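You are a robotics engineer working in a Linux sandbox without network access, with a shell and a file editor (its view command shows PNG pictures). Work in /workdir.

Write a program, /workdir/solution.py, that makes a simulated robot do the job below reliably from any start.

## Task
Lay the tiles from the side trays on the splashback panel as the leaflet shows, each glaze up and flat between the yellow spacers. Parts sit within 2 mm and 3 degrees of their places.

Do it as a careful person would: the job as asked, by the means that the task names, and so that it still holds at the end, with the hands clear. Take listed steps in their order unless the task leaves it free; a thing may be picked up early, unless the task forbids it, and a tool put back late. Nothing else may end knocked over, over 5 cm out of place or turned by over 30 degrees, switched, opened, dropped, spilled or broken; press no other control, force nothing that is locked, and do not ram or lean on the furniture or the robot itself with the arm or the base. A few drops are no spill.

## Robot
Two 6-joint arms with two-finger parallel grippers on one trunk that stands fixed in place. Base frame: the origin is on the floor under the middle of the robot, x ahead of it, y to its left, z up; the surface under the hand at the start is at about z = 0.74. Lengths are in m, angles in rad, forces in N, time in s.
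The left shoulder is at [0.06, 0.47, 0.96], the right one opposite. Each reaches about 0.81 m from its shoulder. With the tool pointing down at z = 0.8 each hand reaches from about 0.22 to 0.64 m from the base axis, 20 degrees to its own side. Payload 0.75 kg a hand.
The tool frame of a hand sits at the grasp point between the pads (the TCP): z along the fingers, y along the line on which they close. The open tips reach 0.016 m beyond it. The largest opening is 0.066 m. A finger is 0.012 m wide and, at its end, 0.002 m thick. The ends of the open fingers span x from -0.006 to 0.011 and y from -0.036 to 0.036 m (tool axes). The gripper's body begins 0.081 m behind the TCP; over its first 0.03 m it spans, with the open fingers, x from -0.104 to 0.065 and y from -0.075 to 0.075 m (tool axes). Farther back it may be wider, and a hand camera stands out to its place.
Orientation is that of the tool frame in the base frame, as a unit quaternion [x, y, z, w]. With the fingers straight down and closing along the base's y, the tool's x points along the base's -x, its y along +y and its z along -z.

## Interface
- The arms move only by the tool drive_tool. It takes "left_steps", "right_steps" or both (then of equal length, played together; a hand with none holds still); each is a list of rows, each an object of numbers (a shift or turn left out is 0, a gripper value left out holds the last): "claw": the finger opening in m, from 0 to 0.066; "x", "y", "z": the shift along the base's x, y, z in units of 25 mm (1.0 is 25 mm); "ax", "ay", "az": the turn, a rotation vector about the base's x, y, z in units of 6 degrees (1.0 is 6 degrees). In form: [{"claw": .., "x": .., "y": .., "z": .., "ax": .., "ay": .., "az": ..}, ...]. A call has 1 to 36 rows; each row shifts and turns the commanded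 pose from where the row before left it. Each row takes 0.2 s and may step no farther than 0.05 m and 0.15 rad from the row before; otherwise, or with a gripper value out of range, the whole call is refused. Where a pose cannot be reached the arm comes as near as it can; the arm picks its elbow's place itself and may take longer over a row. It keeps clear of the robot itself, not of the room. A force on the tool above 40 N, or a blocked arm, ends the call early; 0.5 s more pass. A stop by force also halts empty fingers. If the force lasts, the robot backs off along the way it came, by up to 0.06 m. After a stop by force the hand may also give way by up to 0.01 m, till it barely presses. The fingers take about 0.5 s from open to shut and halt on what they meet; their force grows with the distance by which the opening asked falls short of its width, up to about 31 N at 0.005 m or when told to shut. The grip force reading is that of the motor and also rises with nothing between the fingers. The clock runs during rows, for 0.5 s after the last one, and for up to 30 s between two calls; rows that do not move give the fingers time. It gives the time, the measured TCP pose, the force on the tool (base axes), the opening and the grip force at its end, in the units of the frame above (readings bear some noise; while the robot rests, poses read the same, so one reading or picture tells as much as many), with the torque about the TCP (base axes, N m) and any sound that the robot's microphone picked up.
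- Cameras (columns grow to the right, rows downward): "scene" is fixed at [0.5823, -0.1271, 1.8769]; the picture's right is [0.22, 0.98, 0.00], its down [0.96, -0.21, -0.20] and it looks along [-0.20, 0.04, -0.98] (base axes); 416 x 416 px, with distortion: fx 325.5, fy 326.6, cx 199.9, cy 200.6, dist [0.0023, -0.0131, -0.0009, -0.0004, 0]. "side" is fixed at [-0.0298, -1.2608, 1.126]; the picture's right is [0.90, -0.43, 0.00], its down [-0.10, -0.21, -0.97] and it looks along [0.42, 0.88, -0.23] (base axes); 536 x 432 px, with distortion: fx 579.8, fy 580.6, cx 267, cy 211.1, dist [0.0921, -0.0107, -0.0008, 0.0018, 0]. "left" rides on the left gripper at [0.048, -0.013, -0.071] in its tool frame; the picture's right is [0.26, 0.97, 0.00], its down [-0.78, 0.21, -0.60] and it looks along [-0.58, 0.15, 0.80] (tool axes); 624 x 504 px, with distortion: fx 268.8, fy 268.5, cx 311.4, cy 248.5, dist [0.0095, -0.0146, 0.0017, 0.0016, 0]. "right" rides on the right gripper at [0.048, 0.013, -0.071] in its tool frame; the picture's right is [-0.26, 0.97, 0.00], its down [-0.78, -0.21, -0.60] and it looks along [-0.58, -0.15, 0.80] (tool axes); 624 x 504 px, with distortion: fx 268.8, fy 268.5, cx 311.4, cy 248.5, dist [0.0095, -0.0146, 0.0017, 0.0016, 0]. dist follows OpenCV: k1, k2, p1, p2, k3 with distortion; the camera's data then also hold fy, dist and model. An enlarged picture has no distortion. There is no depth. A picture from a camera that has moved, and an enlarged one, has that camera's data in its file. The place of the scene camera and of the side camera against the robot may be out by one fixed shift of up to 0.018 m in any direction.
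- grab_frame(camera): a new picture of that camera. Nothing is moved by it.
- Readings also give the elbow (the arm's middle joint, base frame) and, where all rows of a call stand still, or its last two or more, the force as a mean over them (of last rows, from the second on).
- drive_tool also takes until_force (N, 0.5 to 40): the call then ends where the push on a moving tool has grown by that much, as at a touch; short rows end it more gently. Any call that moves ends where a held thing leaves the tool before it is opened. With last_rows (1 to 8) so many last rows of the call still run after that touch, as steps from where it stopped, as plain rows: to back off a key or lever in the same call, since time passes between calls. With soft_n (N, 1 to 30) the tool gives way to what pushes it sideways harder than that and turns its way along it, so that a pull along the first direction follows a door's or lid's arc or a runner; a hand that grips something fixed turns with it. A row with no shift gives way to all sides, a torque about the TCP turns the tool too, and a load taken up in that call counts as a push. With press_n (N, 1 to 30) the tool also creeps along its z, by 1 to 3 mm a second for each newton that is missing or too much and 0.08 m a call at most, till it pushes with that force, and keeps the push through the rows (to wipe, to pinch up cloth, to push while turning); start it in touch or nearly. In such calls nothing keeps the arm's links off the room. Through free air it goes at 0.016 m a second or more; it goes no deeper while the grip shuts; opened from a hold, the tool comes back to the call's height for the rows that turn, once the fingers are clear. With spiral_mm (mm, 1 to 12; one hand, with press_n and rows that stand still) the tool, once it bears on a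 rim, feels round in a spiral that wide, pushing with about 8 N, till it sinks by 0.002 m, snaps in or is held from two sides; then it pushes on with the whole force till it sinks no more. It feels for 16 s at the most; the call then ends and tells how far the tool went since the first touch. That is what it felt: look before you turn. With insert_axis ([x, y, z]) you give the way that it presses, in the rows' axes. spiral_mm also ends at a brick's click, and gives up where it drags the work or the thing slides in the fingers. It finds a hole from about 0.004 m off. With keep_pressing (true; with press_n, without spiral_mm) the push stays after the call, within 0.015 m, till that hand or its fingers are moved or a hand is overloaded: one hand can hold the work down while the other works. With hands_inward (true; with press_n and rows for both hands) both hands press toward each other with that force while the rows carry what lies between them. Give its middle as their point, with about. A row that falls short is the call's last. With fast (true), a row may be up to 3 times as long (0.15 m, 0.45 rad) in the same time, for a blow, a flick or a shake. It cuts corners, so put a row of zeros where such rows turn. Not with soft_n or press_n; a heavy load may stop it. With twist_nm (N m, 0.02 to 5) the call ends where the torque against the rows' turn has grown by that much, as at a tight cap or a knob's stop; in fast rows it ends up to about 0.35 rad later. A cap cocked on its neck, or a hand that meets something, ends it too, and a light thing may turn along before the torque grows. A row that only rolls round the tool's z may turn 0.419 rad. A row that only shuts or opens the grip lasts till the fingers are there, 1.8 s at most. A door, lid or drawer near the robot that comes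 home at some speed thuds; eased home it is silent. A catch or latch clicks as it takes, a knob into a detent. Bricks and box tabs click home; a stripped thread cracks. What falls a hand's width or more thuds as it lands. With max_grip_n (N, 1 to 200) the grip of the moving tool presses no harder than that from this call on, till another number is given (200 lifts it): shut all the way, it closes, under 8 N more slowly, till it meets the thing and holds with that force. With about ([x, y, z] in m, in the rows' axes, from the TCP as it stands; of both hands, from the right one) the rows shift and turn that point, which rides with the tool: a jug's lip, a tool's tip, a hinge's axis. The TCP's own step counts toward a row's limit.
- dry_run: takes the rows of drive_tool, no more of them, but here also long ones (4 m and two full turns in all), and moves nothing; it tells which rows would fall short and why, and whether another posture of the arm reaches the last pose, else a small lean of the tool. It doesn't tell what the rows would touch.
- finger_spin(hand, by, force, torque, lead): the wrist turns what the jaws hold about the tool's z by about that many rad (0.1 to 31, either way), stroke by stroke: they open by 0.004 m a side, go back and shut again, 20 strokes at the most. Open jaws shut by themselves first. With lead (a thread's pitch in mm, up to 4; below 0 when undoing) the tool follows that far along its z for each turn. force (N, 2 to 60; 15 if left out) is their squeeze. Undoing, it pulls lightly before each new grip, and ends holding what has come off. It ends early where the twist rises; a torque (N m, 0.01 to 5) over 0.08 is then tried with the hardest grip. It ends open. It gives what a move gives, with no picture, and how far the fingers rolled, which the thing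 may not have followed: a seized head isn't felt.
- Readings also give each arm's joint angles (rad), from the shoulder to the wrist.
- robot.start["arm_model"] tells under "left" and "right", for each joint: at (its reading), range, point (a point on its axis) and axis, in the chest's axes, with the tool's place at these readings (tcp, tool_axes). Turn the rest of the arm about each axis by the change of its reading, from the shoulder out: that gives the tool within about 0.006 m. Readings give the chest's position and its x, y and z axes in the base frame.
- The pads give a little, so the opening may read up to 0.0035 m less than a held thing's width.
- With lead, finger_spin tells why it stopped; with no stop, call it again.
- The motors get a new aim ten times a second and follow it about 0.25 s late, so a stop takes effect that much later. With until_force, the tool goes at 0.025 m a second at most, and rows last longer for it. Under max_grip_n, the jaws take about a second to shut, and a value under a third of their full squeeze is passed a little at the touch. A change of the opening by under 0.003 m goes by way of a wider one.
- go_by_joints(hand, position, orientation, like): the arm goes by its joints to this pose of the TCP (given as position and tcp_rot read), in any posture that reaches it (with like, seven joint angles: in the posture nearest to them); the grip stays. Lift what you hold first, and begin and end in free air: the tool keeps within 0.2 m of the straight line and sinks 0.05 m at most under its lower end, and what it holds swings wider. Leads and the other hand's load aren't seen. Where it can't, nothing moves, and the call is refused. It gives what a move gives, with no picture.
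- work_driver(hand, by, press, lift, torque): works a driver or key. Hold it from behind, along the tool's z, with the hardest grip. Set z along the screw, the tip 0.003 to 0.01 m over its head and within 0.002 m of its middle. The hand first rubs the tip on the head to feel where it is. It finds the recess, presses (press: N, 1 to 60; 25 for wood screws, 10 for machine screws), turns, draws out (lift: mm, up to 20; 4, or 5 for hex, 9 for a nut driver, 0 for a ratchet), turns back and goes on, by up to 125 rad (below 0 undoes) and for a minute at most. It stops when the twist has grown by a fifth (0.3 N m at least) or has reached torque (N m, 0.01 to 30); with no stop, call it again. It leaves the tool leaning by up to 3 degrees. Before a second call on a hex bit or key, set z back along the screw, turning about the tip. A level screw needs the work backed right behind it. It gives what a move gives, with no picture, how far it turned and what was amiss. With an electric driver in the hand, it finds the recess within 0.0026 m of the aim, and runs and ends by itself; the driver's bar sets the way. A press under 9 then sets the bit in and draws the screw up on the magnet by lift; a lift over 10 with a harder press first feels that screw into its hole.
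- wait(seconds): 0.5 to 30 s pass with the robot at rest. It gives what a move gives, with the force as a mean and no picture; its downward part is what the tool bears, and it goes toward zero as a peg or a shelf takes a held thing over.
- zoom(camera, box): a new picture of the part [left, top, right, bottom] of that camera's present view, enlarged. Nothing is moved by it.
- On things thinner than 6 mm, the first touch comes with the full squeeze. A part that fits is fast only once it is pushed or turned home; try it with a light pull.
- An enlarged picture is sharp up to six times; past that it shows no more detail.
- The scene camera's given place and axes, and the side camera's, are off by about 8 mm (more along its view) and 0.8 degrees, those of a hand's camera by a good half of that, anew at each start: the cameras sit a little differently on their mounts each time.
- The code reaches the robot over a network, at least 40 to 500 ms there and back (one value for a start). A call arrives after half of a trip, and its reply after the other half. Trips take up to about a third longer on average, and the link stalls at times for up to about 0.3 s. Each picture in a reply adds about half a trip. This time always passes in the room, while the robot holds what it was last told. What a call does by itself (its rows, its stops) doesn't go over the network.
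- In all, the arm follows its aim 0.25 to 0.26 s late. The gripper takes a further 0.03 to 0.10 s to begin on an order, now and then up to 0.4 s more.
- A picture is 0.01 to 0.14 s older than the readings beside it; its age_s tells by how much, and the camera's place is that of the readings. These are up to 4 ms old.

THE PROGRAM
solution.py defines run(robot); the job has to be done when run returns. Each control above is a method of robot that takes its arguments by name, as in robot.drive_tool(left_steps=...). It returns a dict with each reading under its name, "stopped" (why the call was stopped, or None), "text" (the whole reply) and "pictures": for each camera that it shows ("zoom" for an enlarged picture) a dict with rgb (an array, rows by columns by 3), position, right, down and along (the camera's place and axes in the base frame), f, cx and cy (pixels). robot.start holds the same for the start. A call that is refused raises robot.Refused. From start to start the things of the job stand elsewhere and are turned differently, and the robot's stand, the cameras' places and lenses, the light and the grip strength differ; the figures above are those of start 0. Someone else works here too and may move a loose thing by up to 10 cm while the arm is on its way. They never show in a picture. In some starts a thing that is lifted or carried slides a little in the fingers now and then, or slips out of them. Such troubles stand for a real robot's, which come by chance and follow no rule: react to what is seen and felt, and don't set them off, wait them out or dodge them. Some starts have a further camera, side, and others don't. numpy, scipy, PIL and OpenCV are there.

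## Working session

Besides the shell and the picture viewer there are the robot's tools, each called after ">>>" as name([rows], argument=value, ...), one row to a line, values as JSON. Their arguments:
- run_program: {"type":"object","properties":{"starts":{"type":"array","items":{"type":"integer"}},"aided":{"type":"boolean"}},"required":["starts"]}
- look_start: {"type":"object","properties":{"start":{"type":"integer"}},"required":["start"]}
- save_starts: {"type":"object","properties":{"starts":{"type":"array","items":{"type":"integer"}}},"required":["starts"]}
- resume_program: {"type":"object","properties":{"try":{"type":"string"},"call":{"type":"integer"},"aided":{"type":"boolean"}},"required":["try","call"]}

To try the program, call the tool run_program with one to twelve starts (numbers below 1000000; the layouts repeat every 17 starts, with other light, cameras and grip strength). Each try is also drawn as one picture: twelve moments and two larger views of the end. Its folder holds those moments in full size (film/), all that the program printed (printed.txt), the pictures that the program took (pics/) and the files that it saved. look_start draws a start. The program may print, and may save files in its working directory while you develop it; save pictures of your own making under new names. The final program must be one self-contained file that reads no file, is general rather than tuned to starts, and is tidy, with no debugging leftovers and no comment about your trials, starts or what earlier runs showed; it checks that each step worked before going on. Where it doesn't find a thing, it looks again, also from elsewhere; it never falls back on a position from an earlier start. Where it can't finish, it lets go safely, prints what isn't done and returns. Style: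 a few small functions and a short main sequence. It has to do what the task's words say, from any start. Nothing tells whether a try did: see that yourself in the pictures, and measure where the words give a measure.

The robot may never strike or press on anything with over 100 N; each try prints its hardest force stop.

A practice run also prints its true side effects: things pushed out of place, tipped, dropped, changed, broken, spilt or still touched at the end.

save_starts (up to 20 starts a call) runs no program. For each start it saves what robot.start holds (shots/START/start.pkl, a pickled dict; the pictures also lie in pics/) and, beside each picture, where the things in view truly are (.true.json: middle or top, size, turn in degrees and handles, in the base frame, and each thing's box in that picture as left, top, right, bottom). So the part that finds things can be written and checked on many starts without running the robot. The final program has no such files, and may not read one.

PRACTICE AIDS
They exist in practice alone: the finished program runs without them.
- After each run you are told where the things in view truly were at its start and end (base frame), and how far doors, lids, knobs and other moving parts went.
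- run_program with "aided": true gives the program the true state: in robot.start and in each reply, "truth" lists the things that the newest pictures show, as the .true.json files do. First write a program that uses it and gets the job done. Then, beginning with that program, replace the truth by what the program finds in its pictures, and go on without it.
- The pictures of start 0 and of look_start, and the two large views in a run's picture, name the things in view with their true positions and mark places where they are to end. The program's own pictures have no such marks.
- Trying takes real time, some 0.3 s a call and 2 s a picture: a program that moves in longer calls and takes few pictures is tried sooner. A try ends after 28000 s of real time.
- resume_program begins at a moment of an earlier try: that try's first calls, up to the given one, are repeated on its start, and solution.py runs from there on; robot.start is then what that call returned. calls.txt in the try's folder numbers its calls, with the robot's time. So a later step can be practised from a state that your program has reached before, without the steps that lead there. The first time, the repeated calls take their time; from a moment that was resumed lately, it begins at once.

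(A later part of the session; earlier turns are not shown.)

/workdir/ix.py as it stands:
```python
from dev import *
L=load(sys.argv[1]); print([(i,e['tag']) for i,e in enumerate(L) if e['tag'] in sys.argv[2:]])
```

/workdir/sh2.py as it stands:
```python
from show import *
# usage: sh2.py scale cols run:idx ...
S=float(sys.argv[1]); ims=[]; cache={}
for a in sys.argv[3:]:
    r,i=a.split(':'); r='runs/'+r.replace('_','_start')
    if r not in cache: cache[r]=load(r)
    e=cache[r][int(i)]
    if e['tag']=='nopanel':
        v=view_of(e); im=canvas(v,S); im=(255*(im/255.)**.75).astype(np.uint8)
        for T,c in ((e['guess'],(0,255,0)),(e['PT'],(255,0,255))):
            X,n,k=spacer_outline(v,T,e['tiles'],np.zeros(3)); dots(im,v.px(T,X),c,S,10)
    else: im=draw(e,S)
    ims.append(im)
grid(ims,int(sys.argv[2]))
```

```bash
cd /workdir && cat src/b_view.py src/c_panel.py src/d_tiles.py
```

```text
# ---------------------------------------------------------------- pictures

def gain_of(robot, camera):
    """The factor that brings the pictures of a dark camera up to the usual brightness."""
    return max(1.0, 150 / float(np.percentile(robot.start["pictures"][camera]["rgb"].mean(2), 90) + 1))


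class View:
    """A picture with its lens; T is the camera's place as given with it."""

    def __init__(self, pic, gain=1.0):
        self.rgb = pic["rgb"].astype(np.float32) * gain
        self.size = np.array(self.rgb.shape[1::-1])
        self.f = np.array([pic["f"], pic.get("fy", pic["f"])])
        self.c = np.array([pic["cx"], pic["cy"]])
        self.dist = pic.get("dist")
        u, _, vt = np.linalg.svd(np.c_[pic["right"], pic["down"], pic["along"]])
        self.T = pose(pic["position"], u @ vt)
        self.yellow = (self.rgb[..., 0] + self.rgb[..., 1]) / 2 - self.rgb[..., 2]
        self.tones = np.dstack([self.rgb.mean(2), 2.5 * (self.rgb[..., 0] - self.rgb[..., 2])])
        self.hidden = np.zeros(self.rgb.shape[:2], np.float32)
        self.spacer_mask = cv2.dilate(self.yellow_mask().astype(np.float32), np.ones((7, 7)))

    def px(self, T, X):
        """Pixels of the points X of a thing whose pose in the camera's frame is T."""
        C = apply(T, X)
        p = C[..., :2] / np.maximum(C[..., 2:], 2 * MM)
        if self.dist is not None:
            k1, k2, p1, p2, k3 = self.dist
            x, y = np.clip(p[..., 0], -2, 2), np.clip(p[..., 1], -2, 2)
            r = np.minimum(x * x + y * y, 2.5)
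            p = p * (1 + r * (k1 + r * (k2 + r * k3)))[..., None] + np.stack(
                [2 * p1 * x * y + p2 * (r + 2 * x * x), p1 * (r + 2 * y * y) + 2 * p2 * x * y], -1)
        return p * self.f + self.c

    def on_plane(self, T, uv, z):
        """Where the rays of these pixels meet the level z of a thing at T."""
        C = inv(T)
        ray = np.c_[(uv - self.c) / self.f, np.ones(len(uv))] @ C[:3, :3].T
        return C[:3, 3] + ray * ((z - C[2, 3]) / np.minimum(ray[:, 2], -0.02))[:, None]

    def sees(self, uv, margin=3):
        inside = ((uv > margin) & (uv < self.size - 1 - margin)).all(-1)
        return inside & (sample(self.hidden, uv) < 0.01)

    def yellow_mask(self):
        grey = np.percentile(self.yellow, 30)
        red, green = self.rgb[..., 0], self.rgb[..., 1]
        return (self.yellow - grey > 25 + 0.22 * green) & (red > 0.85 * green) & (red < 1.5 * green)


def sample(img, uv):
    """The picture's values at pixels uv of any shape."""
    pts = np.clip(uv, -1e4, 1e4).reshape(-1, 2).astype(np.float32)
    count = len(pts)
    pts = np.pad(pts, ((0, 1024 - count % 1024), (0, 0))).reshape(-1, 1024, 2)
    out = cv2.remap(img, pts, None, cv2.INTER_LINEAR, borderMode=cv2.BORDER_REPLICATE)
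    return out.reshape((-1,) + img.shape[2:])[:count].reshape(uv.shape[:-1] + img.shape[2:])


def depth_inside(poly, uv):
    """How far the pixels lie inside a convex polygon (below 0 outside)."""
    d = np.roll(poly, -1, 0) - poly
    n = np.c_[-d[:, 1], d[:, 0]] / np.maximum(norm(d), 1e-9)[:, None]
    return ((uv[:, None] - poly) * n).sum(-1).min(1)


def hull_of(uv):
    return cv2.convexHull(uv.astype(np.float32), returnPoints=False)[:, 0]


def edge_points(view, T, segments, spacing):
    """Points along 3D segments, their segment numbers, and the picture's normals there."""
    segments = np.asarray(segments).reshape(-1, 2, 3)
    ends = view.px(T, segments)
    d = ends[:, 1] - ends[:, 0]
    count = np.minimum(norm(d) // spacing, 60).astype(int)
    k = np.repeat(np.arange(len(segments)), count)
    t = (np.arange(len(k)) - np.repeat(np.cumsum(count) - count, count) + 0.7) / (count[k] + 0.4)
    X = segments[k, 0] + t[:, None] * (segments[k, 1] - segments[k, 0])
    return X, k, np.c_[d[k, 1], -d[k, 0]] / np.maximum(norm(d[k]), 1e-9)[:, None]


def slopes(img, uv, n, reach, along=1.5):
    """Offsets along the normals, and the picture's slope at each of them."""
    s = np.arange(-reach - 1.5, reach + 1.6, 0.5)
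    pts = uv[:, None] + s[:, None] * n[:, None]
    side = along * np.c_[-n[:, 1], n[:, 0]][:, None]
    profile = (sample(img, pts) + sample(img, pts + side) + sample(img, pts - side)) / 3
    return s[2:-2], profile[:, 4:] - profile[:, :-4]


def peaks(s, strength):
    """Offset and height of the best peak in each row, with a preference for the nearer."""
    mid = strength[:, 1:-1]
    top = (mid >= strength[:, :-2]) & (mid > strength[:, 2:])
    i = (mid * top * (1 - 0.5 * (s[1:-1] / s[-1]) ** 2)).argmax(1)
    row = np.arange(len(i))
    a, b, c = (strength[row, i + k] for k in range(3))
    shift = 0.25 * (a - c) / np.minimum(a - 2 * b + c, -1e-6)
    return s[i + 1] + np.clip(shift, -0.25, 0.25), b * top[row, i]


def jacobian(view, T, X, n):
    """How the points X move along the picture's normals n as their thing shifts and turns."""
    uv = view.px(T, X)
    return np.stack([((view.px(T @ untwist(e), X) - uv) * n).sum(1) / 1e-5 for e in np.eye(6) * 1e-5], 1)


def align(view, T, X, n, goal, weight, scale, prior, sigma):
    """Shifts the pose till the points X fall on their goals, measured along n; returns pose and misses."""
    for _ in range(5):
        miss, J = ((goal - view.px(T, X)) * n).sum(1), jacobian(view, T, X, n)
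        w = weight / (1 + (miss / scale) ** 2) ** 2 / (2 * np.maximum(scale, 1.0)) ** 2
        H = (J.T * w) @ J + np.diag(1 / sigma ** 2)
        T = T @ untwist(np.linalg.solve(H, J.T @ (w * miss) + twist(inv(T) @ prior) / sigma ** 2))
    return T, ((goal - view.px(T, X)) * n).sum(1)


def spread(shift, turn):
    return np.r_[np.ones(3) * shift * MM, np.ones(3) * turn * DEG]


# ---------------------------------------------------------------- the panel

def cell_pose(cell):
    """A laid tile's place in the panel's frame; rows count from the near edge, columns from the right."""
    return pose(((cell[0] + 0.5) * PITCH, (cell[1] + 0.5) * PITCH, 0))


def spacer_bars():
    length, width, ridge, shoulder, height = BAR
    bar = np.array([[a * length, b * w, z] for w, z in ((width, 0), (width, shoulder), (ridge, height))
                    for a in (-1, 1) for b in (-1, 1)])
    return bar, bar[:, [1, 0, 2]]


def behind_tiles(T, X, tiles, margin=0.8 * MM):
    """Which of the points X a tile hides from the camera; T and the tiles' poses share a frame."""
    hidden = np.zeros(len(X), bool)
    low, high = np.array([-HALF, -HALF, 0]) - margin, np.array([HALF, HALF, THICK]) + margin
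    for tile in tiles:
        P, eye = apply(inv(tile), X), inv(T @ tile)[:3, 3]
        d = eye - P
        d[abs(d) < 1e-9] = 1e-9
        a, b = (low - P) / d, (high - P) / d
        enter, leave = np.minimum(a, b).max(1), np.maximum(a, b).min(1)
        hidden |= (leave > np.maximum(enter, 0)) & (enter < 1)
    return hidden


def spacer_outline(view, T, tiles, origin):
    """Visible points on the spacers' outlines, with normals and spacer numbers."""
    parts = [(np.zeros((0, 3)), np.zeros((0, 2)), np.zeros(0, int))]
    centres = view.px(T, SPACERS - origin)
    near = (apply(T, SPACERS - origin)[:, 2] > 0.025) & (abs(centres - view.size / 2) < view.size / 2 + 30).all(1)
    for number in np.flatnonzero(near):
        bars = [bar + SPACERS[number] - origin for bar in spacer_bars()]
        uvs = [view.px(T, bar) for bar in bars]
        hulls = [hull_of(uv) for uv in uvs]
        for a, b in ((0, 1), (1, 0)):
            pairs = [(i, j) for i, j in zip(hulls[a], np.roll(hulls[a], -1)) if max(i, j) > 3]
            X, _, n = edge_points(view, T, bars[a][np.array(pairs)], 3.0)
            keep = depth_inside(uvs[b][hulls[b]], view.px(T, X)) < -2.5
            parts.append((X[keep], n[keep], np.full(keep.sum(), number)))
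    X, n, number = (np.concatenate(part) for part in zip(*parts))
    keep = view.sees(view.px(T, X)) & ~behind_tiles(T, X, [pose(-origin) @ tile for tile in tiles])
    return X[keep], n[keep], number[keep]


def spacer_marks(view, T, tiles, origin, reach):
    """Points on the spacers' outlines with their normals, the edges found for them, weights and spacer numbers."""
    X, n, number = spacer_outline(view, T, tiles, origin)
    uv = view.px(T, X)
    s, slope = slopes(view.yellow, uv, n, reach, 1.0)
    offset, height = peaks(s, -slope)
    return X, n, uv + offset[:, None] * n, np.clip((height - 12) / 25, 0, 1), number


def joint_marks(view, T, laid, tiles, origin, reach):
    """The same for the edges of the nearest laid tiles, which weigh less for the play that tiles have."""
    marks = []
    for tile in sorted(laid, key=lambda tile: norm(tile[:3, 3] - origin - [0.02, 0, 0]))[:8]:
        others = [inv(tile) @ other for other in tiles if 0 < norm(other[:3, 3] - tile[:3, 3]) < 0.15]
        edges = tile_edges(view, T @ pose(-origin) @ tile, others, reach)
        if edges is not None:
            X, n, (offset, strength) = apply(tile, edges[0]) - origin, edges[1], peaks(*edges[2:])
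            marks.append((X, n, view.px(T, X) + offset[:, None] * n, strength ** 2 / 4, np.full(len(X), -1)))
    return marks


def fit_panel(view, T, laid, others, origin):
    """Refines the panel's pose in the camera's frame; returns it and the share of edges that were found."""
    T = prior = T @ pose(origin)
    tiles = list(laid) + list(others)
    for reach in (18, 9, 4, 2.5, 2):
        marks = [spacer_marks(view, T, tiles, origin, reach)]
        if reach < 9 or len(marks[0][0]) < 20:
            marks += joint_marks(view, T, laid, tiles, origin, min(reach + 3, 9))
        X, n, goal, weight, number = (np.concatenate(part) for part in zip(*marks))
        scale = np.where(number < 0, 2.5, max(reach / 2.5, 0.7))
        T, miss = align(view, T, X, n, goal, weight, scale, prior, spread(10, 1.2))
    spacers = ((abs(miss) < 1.2) & (weight > 0.2))[number >= 0]
    joints = ((abs(miss) < 3) & (weight > 0.02))[number < 0]
    shares = [found.mean() for found, least in ((spacers, 20), (joints, 60)) if len(found) > least]
    view.shares = np.array(shares + [(number >= 0).sum()])  #DBG
    return T @ pose(-origin), np.mean(shares or 0)


def yellow_blobs(view, T):
    """Middles of the spacer-sized yellow patches, in the frame of a level thing at T."""
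    mask = cv2.morphologyEx(view.yellow_mask().astype(np.uint8), cv2.MORPH_CLOSE, np.ones((3, 3)))
    _, _, stats, middles = cv2.connectedComponentsWithStats(mask)
    X = view.on_plane(T, middles[1:], 3 * MM)
    extent = stats[1:, 2:4].max(1) * apply(T, X)[:, 2] / view.f[0]
    keep = (extent > 2.5 * MM) & (extent < 40 * MM) & (stats[1:, 4] >= 4)
    return X[keep], middles[1:][keep]


def find_panel(view):
    """The panel's pose in the base frame, from the spacers in a picture of the scene camera; or None."""
    blobs = yellow_blobs(view, inv(view.T) @ pose((0, 0, BED_Z)))[0] @ [1, 1j, 0]
    steps = (blobs[:, None] - blobs).ravel()
    steps = steps[abs(abs(steps) - PITCH) < 5 * MM]
    if len(steps) < 20:
        return None
    grid = SPACERS @ [1, 1j, 0]
    turned = grid * np.exp(1j * np.angle((steps ** 4).sum()) / 4)
    origins = (blobs[:, None] - turned).ravel()
    gaps = abs(origins[:, None, None] + turned[:, None] - blobs)
    best = gaps[np.minimum(gaps.min(2), 12 * MM).sum(1).argmin()]
    found = best.min(1) < 8 * MM
    rows, columns = found.reshape(4, 7).sum(1), found.reshape(4, 7).sum(0)
    if found.sum() < 16 or min(rows[0], rows[-1]) < 2 or min(columns[0], columns[-1]) < 1:
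        return None
    a, b = grid[found], blobs[best.argmin(1)[found]]
    yaw = np.angle(((b - b.mean()) * np.conj(a - a.mean())).sum())
    origin = b.mean() - a.mean() * np.exp(1j * yaw)
    return flat(origin.real, origin.imag, BED_Z, yaw)


def pair_spacers(view, T, uv, tops):
    """Refines the pose by pairing each yellow patch with the nearest spacer."""
    prior = T
    for gate in np.array([22, 16, 10, 7]) * MM:
        gaps = norm(view.on_plane(T, uv, 3 * MM)[:, None] - tops)
        keep = gaps.min(1) < gate
        X, n = np.repeat(tops[gaps.argmin(1)[keep]], 2, 0), np.tile(np.eye(2), (keep.sum(), 1))
        scale = 0.4 * gate * view.f[0] / norm(T[:3, 3])
        T, _ = align(view, T, X, n, np.repeat(uv[keep], 2, 0), 40.0, scale, prior, spread(10, 3))
    return T


def match_spacers(view, T, tiles, origin, limit):
    """Coarse pose of the panel, up to limit from T: the one that leaves fewest spacers and yellow patches unpaired."""
    uv, tops, tries = yellow_blobs(view, T)[1], SPACERS + [0, 0, 3 * MM], [(np.inf, T)]
    steps = np.arange(-(limit // 0.015), limit // 0.015 + 1) * 0.015
    for x, y in itertools.product(steps, repeat=2) if len(uv) else ():
        P = pair_spacers(view, T @ pose(origin + [x, y, 0]), uv, tops - origin) @ pose(-origin)
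        gaps = np.minimum(norm(view.on_plane(P, uv, 3 * MM)[:, None] - tops), 10 * MM)
        shown = view.sees(view.px(P, tops), 8) & ~behind_tiles(P, tops + [0, 0, 2 * MM], tiles, 0)
        moved = norm(apply(P, origin) - apply(T, origin))
        if moved < 1.3 * limit:
            tries.append((gaps.min(1).sum() + (gaps.min(0) - 4 * MM)[shown].clip(0).sum() + 0.1 * moved, P))
    return min(tries, key=lambda t: t[0])[1]


# ---------------------------------------------------------------- tiles

def ring(half, z):
    return np.array([[1, 1, 0], [-1, 1, 0], [-1, -1, 0], [1, -1, 0]]) * half + [0, 0, z]


BODY = np.r_[ring(HALF, 0), ring(HALF, THICK - BEVEL), ring(HALF - BEVEL, THICK)]
OVER = pose((0, 0, THICK), rot([np.pi, 0, 0]))
TOP_EDGE, FOOT_EDGE, GLAZE_EDGE = range(3)
MAP_CORNER = np.array([0.22, -0.66, 0.76])


def tile_lines(view, T):
    """The lines that a tile shows, with their kinds: its outline and the border of its glaze, or else its back."""
    eye, hull = inv(T)[:3, 3], hull_of(view.px(T, BODY))
    back, borders = (np.stack([np.roll(X, -1, 0), X], 1) for X in (ring(HALF, 0), ring(HALF, THICK - GLAZE)))
    if eye[2] < 0:
        return back, np.full(4, TOP_EDGE)
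    side_pixels = (borders.mean(1)[:, :2] @ eye[:2] / HALF - HALF) * THICK * view.f[0] / (eye @ eye)
    borders, pairs = borders[side_pixels > 2.5], np.c_[hull, np.roll(hull, -1)]
    foot = (pairs.min(1) < 4) & (len(borders) > 0)
    outline = np.where(foot[:, None, None], np.minimum(BODY, [1, 1, THICK - GLAZE])[pairs], BODY[pairs])
    return np.r_[outline, borders], np.r_[np.where(foot, FOOT_EDGE, TOP_EDGE), np.full(len(borders), GLAZE_EDGE)]


def tile_outline(view, T, others=()):
    """Visible points on the lines of a tile, with normals, kinds and line numbers."""
    lines, kinds = tile_lines(view, T)
    X, k, n = edge_points(view, T, lines, 4.0)
    kind, uv = kinds[k], view.px(T, X)
    away = np.where((kind == GLAZE_EDGE)[:, None], view.px(T, X - [0, 0, MM]) - uv, n)
    n = n * np.sign((away * n).sum(1))[:, None]
    keep = view.sees(uv) & ~behind_tiles(T, X, others, -0.3 * MM)
    keep &= (kind == TOP_EDGE) | (sample(view.spacer_mask, uv) == 0)
    return X[keep], n[keep], kind[keep], k[keep]


def tile_edges(view, T, others, reach):
    """Outline points, normals, offsets along them and how much each offset looks like that edge (0 to 1)."""
    X, n, kind, edge = tile_outline(view, T, others)
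    if len(X) < 25:
        return None
    s, slope = slopes(view.tones, view.px(T, X), n, reach)
    order = np.arange(len(X))
    near = (edge[:, None] == edge) & (abs(order[:, None] - order) <= 3)
    slope = np.tensordot(near / near.sum(1, keepdims=True), slope, 1)
    strength = np.maximum(np.choose(kind[:, None], [norm(slope), -slope[..., 1], slope[..., 1]]), 0)
    return X, n, s, strength ** 1.5 / (strength ** 1.5 + 14 ** 1.5)


def search_tile(view, T, others, sigma, reach):
    """The pose near T on which most edges agree, out of many that are drawn through a few of them and then improved."""
    edges = tile_edges(view, T, others, reach)
    if edges is None:
        return T
    X, n, s, strength = edges
    J, dice, points = jacobian(view, T, X, n) * sigma, np.random.default_rng(0), np.arange(len(X))
    strength = strength * ((strength >= np.roll(strength, 1, 1)) & (strength > np.roll(strength, -1, 1)))
    odds, moves = np.cumsum(strength ** 3 + 1e-9, 1), [np.zeros((1, 6))]
    for count in (2, 3, 4, 5, 6, 8):
        rows = dice.integers(len(X), size=(400, count))
        offsets = s[(odds[rows] < dice.random(rows.shape + (1,)) * odds[rows, -1:]).sum(2)]
        Jt = J[rows].transpose(0, 2, 1)
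        moves.append(np.linalg.solve(Jt @ J[rows] + np.eye(6), Jt @ offsets[..., None])[..., 0])
    moves = np.concatenate(moves)
    for width, keep in ((8, 500), (6, 200), (4, 60), (3, 20), (2, 1)):
        steps = np.arange(-width, width + 1)
        windows = np.lib.stride_tricks.sliding_window_view(np.pad(strength, ((0, 0), (width, width))), len(steps), 1)
        windows = windows * (1 - 0.7 * (steps / width) ** 2)
        columns = np.clip(np.rint((moves @ J.T - s[0]) * 2).astype(int), 0, len(s) - 1)
        weights = windows.max(2)[points, columns]
        best = np.argsort(0.012 * (moves ** 2).sum(1) - weights.mean(1))[:keep]
        offsets = (s + steps[windows.argmax(2)] / 2)[points, columns[best]]
        Jt = J.T * weights[best, None] ** 2 / width
        moves = np.linalg.solve(Jt @ J + np.eye(6), Jt @ offsets[..., None])[..., 0]
    return T @ untwist(moves[0] * sigma)


def fit_tile(view, T, others=(), sigma=spread(3, 2), reach=28, face_down=False):
    """Refines a tile's pose in the camera's frame; returns it and the share of its edges that were found."""
    if face_down:
        T, share = fit_tile(view, T @ OVER, [OVER @ other for other in others], sigma, reach)
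        return T @ OVER, share
    prior, T = T, search_tile(view, T, others, sigma, reach)
    for reach in (4, 2.5, 2):
        edges = tile_edges(view, T, others, reach)
        if edges is None:
            return prior, 0.0
        X, n, s, strength = edges
        offset, weight = peaks(s, strength)
        goal = view.px(T, X) + offset[:, None] * n
        T, miss = align(view, T, X, n, goal, weight ** 2, reach / 2.5, prior, sigma)
    return T, ((abs(miss) < 1.2) & (weight > 0.25)).mean()


def border_shows(view, T):
    """Whether the border of the glaze is where the pose has it; unlike the outline, it shows on any background."""
    edges, border = tile_edges(view, T, (), 2), tile_outline(view, T)[2] == GLAZE_EDGE
    if edges is None or not border.any():
        return False
    offset, weight = peaks(*edges[2:])
    return ((abs(offset) < 1.2) & (weight > 0.25))[border].mean() > 0.7


def square_scores(image, known, step):
    """For a picture from above: how well each pixel fits as the middle of a tile's top, and at which turn."""
    size, half = len(image), HALF / step
    smooth = cv2.GaussianBlur(image, (0, 0), 0.8)
    gx, gy = cv2.Sobel(smooth, -1, 1, 0), cv2.Sobel(smooth, -1, 0, 1)
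    level = 12 + 0.25 * cv2.blur(smooth.max(2), (5, 5))
    length, middle = int(1.7 * half) | 1, ((size - 1) / 2,) * 2
    best, turns = np.zeros((2, size, size), np.float32)
    for degrees in range(0, 90, 3):
        c, s = np.cos(degrees * DEG), np.sin(degrees * DEG)
        across = [np.abs(g).max(2) / 4 for g in (float(c) * gx + float(s) * gy, float(c) * gy - float(s) * gx)]
        turn = cv2.getRotationMatrix2D(middle, degrees, 1)
        seen = cv2.warpAffine(known, turn, (size, size))
        sides, insides = [], []
        for axis, box in enumerate([(1, length), (length, 1)]):
            edge = np.maximum(across[axis] - 2 * across[1 - axis], 0)
            edge = cv2.warpAffine(edge / (edge + 0.4 * level), turn, (size, size)) * seen
            line = (cv2.blur(edge, box) + 0.02) / (cv2.blur(seen, box) + 0.1)
            sides += [np.roll(line, sign * round(half), 1 - axis) for sign in (-1, 1)]
            insides.append(cv2.blur(edge, (length - 4, length - 4)))
        score = np.prod(sides, 0) ** 0.25 - 1.5 * np.maximum(*insides)
        score = cv2.warpAffine(score, turn, (size, size), flags=cv2.WARP_INVERSE_MAP | cv2.INTER_LINEAR)
        turns[score > best] = degrees * DEG
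        best = np.maximum(best, score)
    return best, turns


def find_squares(view, T, radius, least=0.3, step=MM):
    """Poses of the level tiles that lie within the radius of a place T, in that place's frame, the clearest first."""
    count = round((radius + 1.5 * HALF) / step)
    y, x = np.mgrid[-count:count + 1, -count:count + 1] * step
    X = np.stack([x, y, np.full_like(x, THICK)], -1)
    uv = view.px(T, X)
    known = cv2.erode((view.sees(uv) & (apply(T, X)[..., 2] > 0.02)).astype(np.float32), np.ones((3, 3)))
    score, turns = square_scores(sample(view.rgb, uv), known, step)
    score[np.hypot(x, y) > radius] = 0
    found = []
    while score.max() > least:
        at = np.unravel_index(score.argmax(), score.shape)
        found.append((flat(x[at], y[at], 0, turns[at]), score[at]))
        score[np.hypot(x - x[at], y - y[at]) < 1.6 * HALF] = 0
    return found


def hunt_tile(view, guess, others, tilts, face_down):
    """The tile near a level guess that fits best, trying these tilts; returns its pose and the share of edges found."""
    def merit(fit):
        return fit[1] - 0.05 * norm(fit[0][:3, 3] - guess[:3, 3]) / 0.02

    slants = {(0, 0)} | {(tilt * x, tilt * y) for tilt in tilts for x, y in ((1, 0), (-1, 0), (0, 1), (0, -1))}
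    tries = []
    for slant, z in itertools.product(np.array(sorted(slants)), (-5, 5, 15) if tilts else (-7, 0, 7)):
        plane = guess @ pose((0, 0, z * MM + HALF * np.sin(norm(slant))), rot([*slant, 0]))
        tries += [(score, plane @ flat(*T[:3, 3], (yaw_of(T) + np.pi / 4) % (np.pi / 2) - np.pi / 4))
                  for T, score in find_squares(view, plane, 0.03, 0.15, 1.5 * MM)[:1]]
    starts = [guess] + [T for _, T in sorted(tries, key=lambda t: -t[0])[:9]]
    sigma, fitted = spread(4, 5 if tilts else 3), []
    for keep in (4, 2, 0):
        refined = [fit_tile(view, T, [inv(T) @ other for other in others], sigma, 18, face_down) for T in starts]
        fitted += refined
        starts = [T for T, _ in sorted(refined, key=merit)[::-1][:keep] if tilts and max(fitted, key=merit)[1] < 0.9]
    return max(fitted, key=merit)


def table_map(views):
    """The table as seen from above, a pixel to the millimetre: the mean of what these pictures show."""
    X = MAP_CORNER + np.moveaxis(np.mgrid[:580, :1320, :1], 0, -1)[:, :, 0] * MM
    total, count = 0, 1e-6
    for view in views:
        uv = view.px(inv(view.T), X)
        seen = view.sees(uv)[..., None]
        total, count = total + sample(view.rgb, uv) * seen, count + seen
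    return cv2.GaussianBlur(total / count, (0, 0), 0.8)


def bare_mask(image, white):
    """Where a map has the colour of a tile's unglazed body."""
    red, green, blue = np.moveaxis(image / white, -1, 0)
    return np.uint8((green < 0.94 * red) & (0.62 * red < blue) & (blue < green) & (image.min(2) < 225))


def changed_mask(image, before, tiles):
    """Where a map differs from an earlier one by more than shadows and these tiles account for."""
    change = np.log((image + 15) / (before + 15))
    light = change.mean(2, keepdims=True)
    mask = np.uint8((abs(light[..., 0]) > 0.4) | (norm(change - light) > 0.07))
    for tile in tiles:
        cv2.fillConvexPoly(mask, np.int32((apply(tile, ring(HALF + 7 * MM, 0)) - MAP_CORNER)[:, 1::-1] / MM), 0)
    return mask


def patches(mask, least):
    """Middle and width of the patches on a map that are as long as a tile; x points across each."""
    mask = cv2.morphologyEx(mask, cv2.MORPH_OPEN, np.ones((least, least)))
    for outline in cv2.findContours(mask, cv2.RETR_EXTERNAL, cv2.CHAIN_APPROX_SIMPLE)[0]:
        (column, row), size, degrees = cv2.minAreaRect(outline)
        if 36 < max(size) < 70 and min(size) < 56:
            yaw = (90 * (size[0] < size[1]) - degrees) * DEG
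            yield flat(*MAP_CORNER + [row * MM, column * MM, 0], yaw), min(size) * MM


def glaze_of(view, T):
    """The median colour of what shows of a tile's top."""
    grid = np.linspace(-0.8, 0.8, 9) * HALF
    uv = view.px(T, [[x, y, THICK] for x in grid for y in grid])
    seen = view.sees(uv)
    return np.median(sample(view.rgb, uv[seen] if seen.any() else uv), 0) + 1
```

```bash
cd /workdir && python3 ix.py runs/043_start134 pick laid held | cut -c1-900; cat show.py dev.py; python3 - <<'E'
import pickle,glob
import numpy as np
from PIL import Image
print(sorted(glob.glob('runs/043_start134/pics/*'))[:12])
E
```

```text
[(7, 'pick'), (8, 'pick'), (9, 'held'), (26, 'pick'), (27, 'pick'), (28, 'held'), (30, 'pick'), (31, 'pick'), (32, 'held'), (36, 'laid'), (38, 'pick'), (39, 'pick'), (40, 'held'), (44, 'laid'), (46, 'pick'), (47, 'pick'), (48, 'held'), (52, 'laid'), (54, 'pick'), (55, 'pick'), (56, 'held'), (65, 'pick'), (66, 'pick'), (67, 'held'), (69, 'pick'), (70, 'pick'), (71, 'held'), (75, 'laid'), (91, 'laid'), (93, 'pick'), (94, 'pick'), (102, 'pick'), (103, 'pick'), (104, 'pick'), (105, 'pick'), (121, 'laid'), (123, 'pick'), (124, 'pick'), (132, 'pick'), (133, 'pick'), (134, 'pick'), (135, 'pick'), (144, 'pick'), (145, 'pick'), (146, 'held'), (150, 'laid'), (152, 'pick'), (153, 'pick'), (154, 'held'), (156, 'pick'), (157, 'pick'), (158, 'held'), (162, 'laid'), (178, 'laid'), (180, 'pick'), (181, 'pick'), (182, 'pick'), (183, 'pick'), (191, 'pick'), (192, 'pick'), (208, 'laid'), (210, 'pick'), (21
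from dev import *
def draw(e,S=1.5):
    v=view_of(e); im=canvas(v,S); im=(255*(im/255.)**.75).astype(np.uint8)
    T=e['H'] if 'H' in e else e.get('T')
    if T is not None and 'colour' in e:
        X,n,k,_=tile_outline(v,T); dots(im,v.px(T,X),(0,0,255),S,12)
    if 'cell' in e:
        X,n,k=spacer_outline(v,e['T'],e['laid']+[inv(e['T'])@e['H']],np.zeros(3)); dots(im,v.px(e['T'],X),(255,0,255),S,10)
    cv2.putText(im,'%s %s'%(e['tag'],e.get('h','')),(5,20),0,.7,(0,255,0),2)
    return im
if __name__=='__main__':
    L=load(sys.argv[1]); S=float(sys.argv[2]); cols=int(sys.argv[3])
    if len(sys.argv)==4: print([(i,e['tag']) for i,e in enumerate(L)])
    else: grid([draw(L[int(i)],S) for i in sys.argv[4:]],cols)
import glob,pickle,time,json,sys
for _f in sorted(glob.glob('/workdir/src/[a-y]_*.py')): exec(compile(open(_f).read(),_f,'exec'))
np.set_printoptions(precision=2,suppress=True,linewidth=200)
def canvas(v,S=2): return cv2.resize(np.clip(v.rgb[:,:,::-1],0,255).astype(np.uint8),None,fx=S,fy=S,interpolation=cv2.INTER_CUBIC)
def poly(im,U,col,S=2,closed=True):
    if abs(U).max()<5000: cv2.polylines(im,[(((U+.5)*S-.5)*16).astype(np.int32)],closed,col,1,cv2.LINE_AA,4)
def dots(im,U,col,S=2,r=14):
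    for u in U: cv2.circle(im,tuple((((u+.5)*S-.5)*16).astype(int)),r,col,-1,cv2.LINE_AA,4)
def grid(ims,cols,out='v/a.png'):
    h=max(i.shape[0] for i in ims); w=max(i.shape[1] for i in ims)
    ims=[np.pad(i,((0,h-i.shape[0]),(0,w-i.shape[1]),(0,0))) for i in ims]
    while len(ims)%cols: ims.append(ims[0]*0)
    cv2.imwrite(out,np.vstack([np.hstack(ims[i:i+cols]) for i in range(0,len(ims),cols)]))
U6=np.array([1e3]*3+[57.3]*3)
def load(run):
    L=pickle.load(open(glob.glob(run+'/log.pkl')[0],'rb'))
    return L
def view_of(e):
    p=dict(e['pic']); p['rgb']=cv2.imdecode(p['rgb'],1); v=View(p); v.T=e['VT']; v.hidden=cv2.imdecode(e['hidden'],0).astype(np.float32); return v
['runs/043_start134/pics/000_left.json', 'runs/043_start134/pics/000_left.png', 'runs/043_start134/pics/000_right.json', 'runs/043_start134/pics/000_right.png', 'runs/043_start134/pics/000_scene.json', 'runs/043_start134/pics/000_scene.png', 'runs/043_start134/pics/000_side.json', 'runs/043_start134/pics/000_side.png', 'runs/043_start134/pics/009_zoom.json', 'runs/043_start134/pics/009_zoom.png', 'runs/043_start134/pics/013_zoom.json', 'runs/043_start134/pics/013_zoom.png']
```

```bash
cd /workdir && python3 sh2.py 1.3 3 043_134:69 043_134:70 043_134:71 043_134:75 043_134:93 043_134:94
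```

```text
(no output)
```

View /workdir/v/a.png

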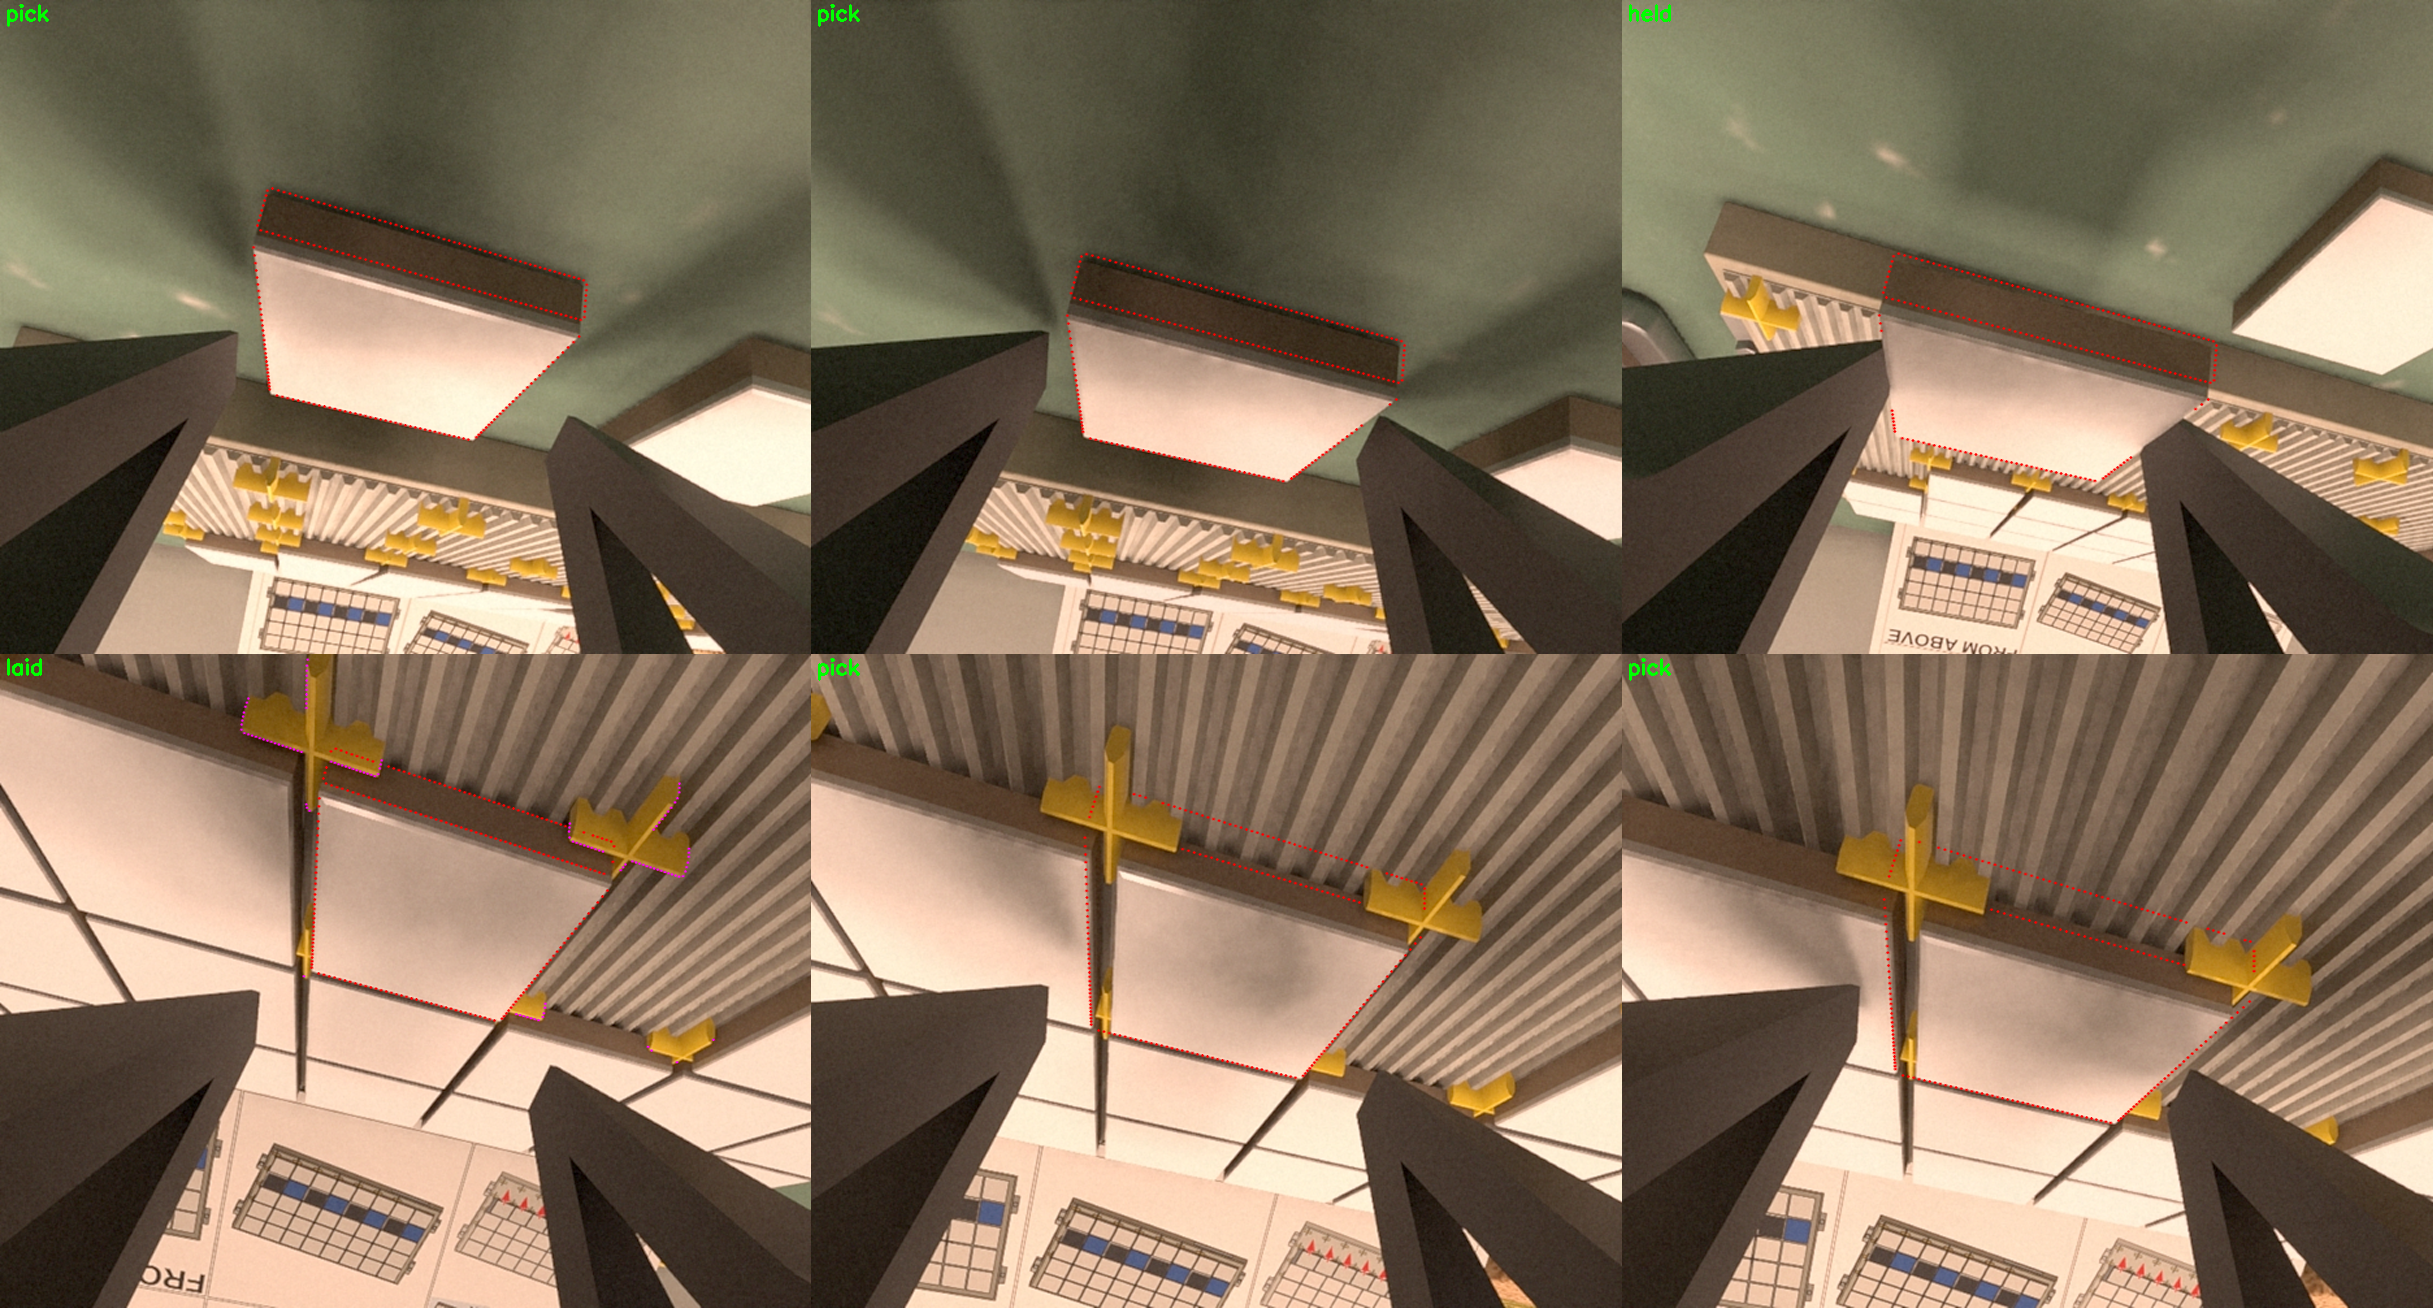

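```bash
cd /workdir && cat src/f_site.py; cat dbg.py | head -60
```

```text
# ---------------------------------------------------------------- the site

FROM_AFAR, FROM_NEAR, IN_HAND = range(3)
BARE = "bare"
TRAY_PITCH, RIM_Z = 0.072, 0.752
# Overlapping parts of the table for the scene camera to look at: x, y and radius.
AROUND_PANEL = (0.6, -0.41, 0.31), (0.38, -0.4, 0.29), (0.32, 0, 0.25), (0.38, 0.37, 0.27), (0.56, 0.38, 0.28)


def outside(T, X, half=HALF):
    """How far points lie outside the outline of a tile, or of another rectangle, at T."""
    return (abs(apply(inv(T), X)[..., :2]) - half).max(-1)


def apart(a, b):
    return norm(a[:2, 3] - b[:2, 3])


def tray_around(places):
    """The pose of a tray and the half lengths of its rim, from the grid of tiles in it."""
    centres, turns = np.array([T[:3, 3] for T in places]), np.exp(4j * np.array([yaw_of(T) for T in places]))
    yaw = np.angle(np.median(turns.real) + 1j * np.median(turns.imag)) / 4
    T = flat(*centres.mean(0)[:2], TRAY_Z, yaw)
    return T, np.sqrt(3 * apply(inv(T), centres)[:, :2].var(0) + (TRAY_PITCH / 2) ** 2) + 0.01


def colour_from_afar(glaze):
    """What a tile seems to be from the colour of its top over that of a white one."""
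    blueness = glaze[2] / glaze[0]
    return BARE if blueness < 0.88 else "blue" if blueness > 1.2 else "white" if glaze.mean() > 0.8 else "black"


class Tile:
    """A tile not yet laid. One that is stray has left its place in the tray, and is examined before it is gripped."""

    def __init__(self, place, colour, stray=False, steep=False):
        self.place, self.shown, self.colour, self.known = place, place, colour, FROM_AFAR
        self.stray, self.steep, self.examined = stray, steep, False
        self.failed, self.unclear, self.strokes = [], 0, 0

    @property
    def face_down(self):
        return self.colour == BARE

    @property
    def stuck(self):
        """Whether it is due for a stroke: a steep one at once, any other after some tries that came to nothing."""
        tries = len(self.failed) + 2 * self.unclear
        return self.strokes <= tries // 2 if self.steep else self.strokes < tries // 4

    def take_over(self, old):
        """Keeps what was known of this tile; how it lies, only if it has not stirred."""
        turn = abs(np.sin(2 * yaw_of(inv(old.shown) @ self.shown)))
        if not self.face_down:
            self.colour, self.known = old.colour, old.known
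        self.stray = old.stray or turn > 0.25 or self.face_down
        self.failed, self.unclear, self.strokes = old.failed, old.unclear, old.strokes
        if old.examined and turn < 0.12 and apart(old.shown, self.shown) < 2.5 * MM:
            self.place, self.examined = old.place, True


class Site:
    """What is known of the panel and the tiles."""

    def __init__(self, robot):
        self.robot, self.panel, self.trays, self.loose, self.shown = robot, None, [], [], {}
        self.laid = {(r, c) for r in range(5) for c in range(8) if r > 2 or c > 5}
        self.colours, self.first_map, self.first_places, self.fresh, self.patience = {}, None, [], False, 30

    def laid_poses(self):
        return [cell_pose(cell) for cell in self.laid]

    def obstacles(self, but=None):
        return [self.panel @ T for T in self.laid_poses()] + [t.place for t in self.loose if t is not but]

    def off_panel(self, X):
        middle = np.array([2.5, 4]) * PITCH
        return outside(self.panel @ flat(*middle, 0), X, middle + 0.015)

    def over_panel(self, X, margin=0.0):
        return self.off_panel(X) < margin

    def off_rims(self, X):
        return np.min([np.ones(X.shape[:-1])] + [abs(outside(T, X, half)) for T, half in self.trays], 0)

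    def elbow_room(self, tile, X):
        """How far points lie from the panel, the trays' rims and all tiles but this one."""
        gaps = [outside(t.place, X) for t in self.loose if t is not tile]
        return np.min(gaps + [self.off_panel(X), self.off_rims(X)], 0)

    def overview(self, middle, radius):
        """An enlarged picture of the scene camera around a point."""
        whole = View(self.robot.start["pictures"]["scene"])
        half = min(whole.f[0] * radius / apply(inv(whole.T), middle)[2], whole.size.min() / 2)
        uv = np.clip(whole.px(inv(whole.T), middle), half, whole.size - half)
        box = [int(a) for a in np.r_[uv - half, uv + half]]
        return View(self.robot.zoom(camera="scene", box=box)["pictures"]["zoom"], gain_of(self.robot, "scene"))

    def locate_panel(self):
        windows = (0.52, -0.03, 0.27), (0.5, -0.06, 0.21), (0.52, 0, 0.36), (0.5, 0.1, 0.25), (0.5, -0.2, 0.25)
        for x, y, radius in windows:
            self.panel = find_panel(self.overview([x, y, BED_Z], radius))
            if self.panel is not None:
                return
        raise Trouble("the panel was not found")

    def squares(self, view, middle, radius):
        """Score, place and colour of the tiles that a picture shows around a point of the table."""
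        found, base = [], inv(view.T)
        for place, score in find_squares(view, base @ middle, radius, step=1.5 * MM):
            place = middle @ place
            above = view.on_plane(base, view.px(base @ place, [[0, 0, THICK]]), BED_Z + THICK)[0]
            if self.over_panel(above):
                place[:3, 3] = above - [0, 0, THICK]
            if view.sees(view.px(base @ place, ring(HALF, THICK))).all():
                found.append((score, place, glaze_of(view, base @ place)))
        rec("survey", view, found=list(found))  #DBG
        return found

    def steep_tiles(self, views, white, level):
        """Tiles that stand or lean, told by a bare upper edge or by a change; x points to the side with more room."""
        def room(T):
            return min([0.1] + [apart(T, t.place) for t in level + tiles if self.cell_under(t.place) is None])

        image, eye, tiles = table_map(views), views[0].T[:3, 3], []
        clutter = cv2.dilate(bare_mask(self.first_map, white), np.ones((5, 5)))
        known = self.first_places + [t.place for t in level] + [self.panel @ T for T in self.laid_poses()]
        for T, width in [*patches(bare_mask(image, white) & ~clutter, 3),
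                         *patches(changed_mask(image, self.first_map, known), 11)]:
            glaze, lying = image[tuple(np.int32((T[:3, 3] - MAP_CORNER)[:2] / MM))], width > 0.024
            T[:3, 3] += (eye - T[:3, 3]) * np.clip(0.036 - width, 0, 0.025)
            if room(T) > 0.033:
                sides = T @ flat(0.035, 0, 0), T @ flat(-0.035, 0, 0, np.pi)
                side = max(sides, key=lambda T: room(T) - self.over_panel(T[:3, 3]))
                place = side @ pose((-0.015 - width / 2, 0, TRAY_Z - T[2, 3]))
                tiles.append(Tile(place, colour_from_afar(glaze / white) if lying else "white", stray=True, steep=True))
                tiles[-1].strokes = int(width > 0.033)
                tiles[-1].glaze, tiles[-1].score, tiles[-1].width = glaze / white, -1, width  #DBG
        return tiles

    def all_tiles(self):
        """The tiles that the scene camera shows on the panel and around it, laid or not."""
        middle, views, found, tiles, clear = apply(self.panel, [2 * PITCH, 4 * PITCH, 0]), [], [], [], []
        for x, y, radius in (*middle[:2], 0.29), *AROUND_PANEL:
            views.append(self.overview([x, y, TRAY_Z], radius))
            found += self.squares(views[-1], flat(x, y, TRAY_Z), radius)
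        white = np.median([glaze for *_, glaze in found] or [1], 0)
        for score, place, glaze in sorted(found, key=lambda f: -f[0]):
            if all(apart(place, tile.place) > 0.03 for tile in tiles):
                tiles.append(Tile(place, colour_from_afar(glaze / white)))
                clear += tiles[-1:] if score > 0.4 else []
                tiles[-1].glaze, tiles[-1].score = glaze / white, score  #DBG
        if self.first_map is None:
            self.first_map, self.first_places = table_map(views), [tile.place for tile in tiles]
        steep = self.steep_tiles(views, white, clear) if len(clear) < 40 else []
        for t in steep: say("STEEP", len(clear), len(tiles), t.colour, "%.0f" % (t.width * 1e3), twist(t.place)[[0, 1, 5]] * [1e3, 1e3, 57.3])  #DBG
        return [t for t in tiles if t in clear or all(apart(t.place, s.place) > 0.045 for s in steep)] + steep

    def cell_under(self, place):
        """The cell that a tile seems to fill, if any."""
        T = inv(self.panel) @ place
        cell = tuple(int(i) for i in T[:2, 3] // PITCH)
        square = abs(np.sin(2 * yaw_of(T))) < 0.15 and apart(T, cell_pose(cell)) < 8 * MM
        return cell if square and 0 <= cell[0] < 5 and 0 <= cell[1] < 8 else None

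    def survey(self):
        """Lists the loose tiles anew, keeping what was learnt of those that have not moved."""
        tiles, before, first = self.all_tiles(), self.loose, not self.shown
        self.shown = {self.cell_under(t.place): t.colour for t in tiles}
        self.loose = [t for t in tiles if self.cell_under(t.place) not in self.laid]
        for side in (-1, 1) if first else ():
            places = [t.place for t in self.loose if t.place[1, 3] * side > 0.1]
            self.trays += [tray_around(places)] if places else []
        moved = []
        for tile in [] if first else self.loose:
            old = next((t for t in before if apart(tile.place, t.shown) < 8 * MM and t.steep == tile.steep), None)
            if old is None:
                tile.stray = True
                moved.append(tile)
            else:
                tile.take_over(old)
                before.remove(old)
        if len(moved) == len(before) == 1 and not (moved[0].face_down or before[0].face_down):
            moved[0].colour, moved[0].known = before[0].colour, min(before[0].known, FROM_NEAR)
        self.fresh = True
        say("survey", len(self.loose), " ".join("%s%s(%.2f %.2f %.2f)" % (t.colour[:3], "*%.3f,%.3f" % tuple(t.place[:2, 3]) * int(t.stray), t.score, t.glaze.mean(), t.glaze[2] / t.glaze[0]) for t in self.loose if first or t.stray), "unshown", [c for c in self.laid if c not in self.shown])  #DBG

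    def open_cells(self):
        return [cell for cell in self.colours if cell not in self.laid]

    def enter(self, tile, cell):
        self.loose.remove(tile)
        self.laid.add(cell)

    def tiles_for(self, colour):
        """The loose tiles of a colour or, failing those, the ones whose colour is hidden or may have been mistaken."""
        needed, found = [self.colours[cell] for cell in self.open_cells()], [t.colour for t in self.loose]
        doubtful = [t for t in self.loose if t.known < IN_HAND and found.count(t.colour) > needed.count(t.colour)]
        ranks = {t: 2 + t.known for t in doubtful}
        ranks.update({t: int(t.face_down) for t in self.loose if t.face_down or t.colour == colour})
        return [t for t in ranks if ranks[t] + t.unclear == min(rank + u.unclear for u, rank in ranks.items())]

    def free_spot(self, but=None, gap=0.058, across=(0, -0.04, 0.04, -0.08, 0.08)):
        """A place on the table in front of the panel, clear of the loose tiles."""
        spots = [flat(apply(self.panel, [0, 4 * PITCH, 0])[0] - gap, y, TABLE_Z) for y in across]
        return max(spots, key=lambda T: min([0.075] + [apart(T, t.place) for t in self.loose if t is not but]))

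    def turning_pose(self, tile, side):
        """A tile just above a free spot, tipped so far past upright that it will fall onto its other face."""
        spot = self.free_spot(tile, 0.125, side * np.array([0.05, 0.09, 0]))
        return spot @ flat(0, 0, 0.055, side * 66 * DEG) @ pose(R=rot([0, 108 * DEG, 0]))
import pickle as _pk, time as _tm
np.set_printoptions(precision=2,suppress=True,linewidth=200)
U6=np.array([1e3]*3+[57.3]*3)
LOG=[]; LAGS=[]
_vi=View.__init__
def _init(self,pic,gain=1.0):
    _vi(self,pic,gain); self.pic=pic if gain==1 else dict(pic,rgb=np.clip(self.rgb,0,255).astype(np.uint8))
View.__init__=_init
def rec(tag,view,**k):
    p=dict(view.pic); p['rgb']=cv2.imencode('.png',p['rgb'])[1]
    LOG.append(dict(tag=tag,pic=p,VT=view.T,hidden=cv2.imencode('.png',(view.hidden>0).astype(np.uint8))[1],**k))
def say(*a):
    with open('notes.txt','a') as f: print(*a,file=f)
def dump(): _pk.dump(LOG,open('log.pkl','wb')); _pk.dump(LAGS,open('lags.pkl','wb'))
```

```bash
cd /workdir && cat > t70.py <<'E'
import glob,re,numpy as np
seen={}
for f in sorted(glob.glob('runs/0[34]*_start*/notes.txt')):
    s=int(f.split('start')[1].split('/')[0]); arm=None; d={'left':[], 'right':[]}
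    for l in open(f):
        if l.startswith('MOVE'):
            arm='left' if ' left ' in l else 'right'; white=' white ' in l
        m=re.match(r' pick [\d.]+ \[[^\]]*\] white \[[^\]]*\] \[[^\]]*\] \[([^\]]*)\]',l)
        if m and white:
            c=np.array(m.group(1).split(),float)
            if c.max()<245: d[arm].append(c/c[1])
    for a in d:
        if len(d[a])>2: seen[s,a]=np.median(d[a],0)
A=np.array(list(seen.values())); K=list(seen)
print(len(A)); 
for name,v in (('R/B',A[:,0]/A[:,2]),('R/G',A[:,0]),('B/G',A[:,2]),('G/sqrt',1/np.sqrt(A[:,0]*A[:,2]))):
    o=np.argsort(v); print(name,np.percentile(v,[0,5,25,50,75,95,100]).round(2),[(K[i],round(v[i],2)) for i in o[:4]],[(K[i],round(v[i],2)) for i in o[-6:]])
E
python3 t70.py; ls shots | wc -l; ls runs | sed 's/.*start//' | sort -nu | wc -l
```

```text
77
143Traceback (most recent call last):
  File "/workdir/t70.py", line 9, in <module>
    if m and white:
             ^^^^^
NameError: name 'white' is not defined
```

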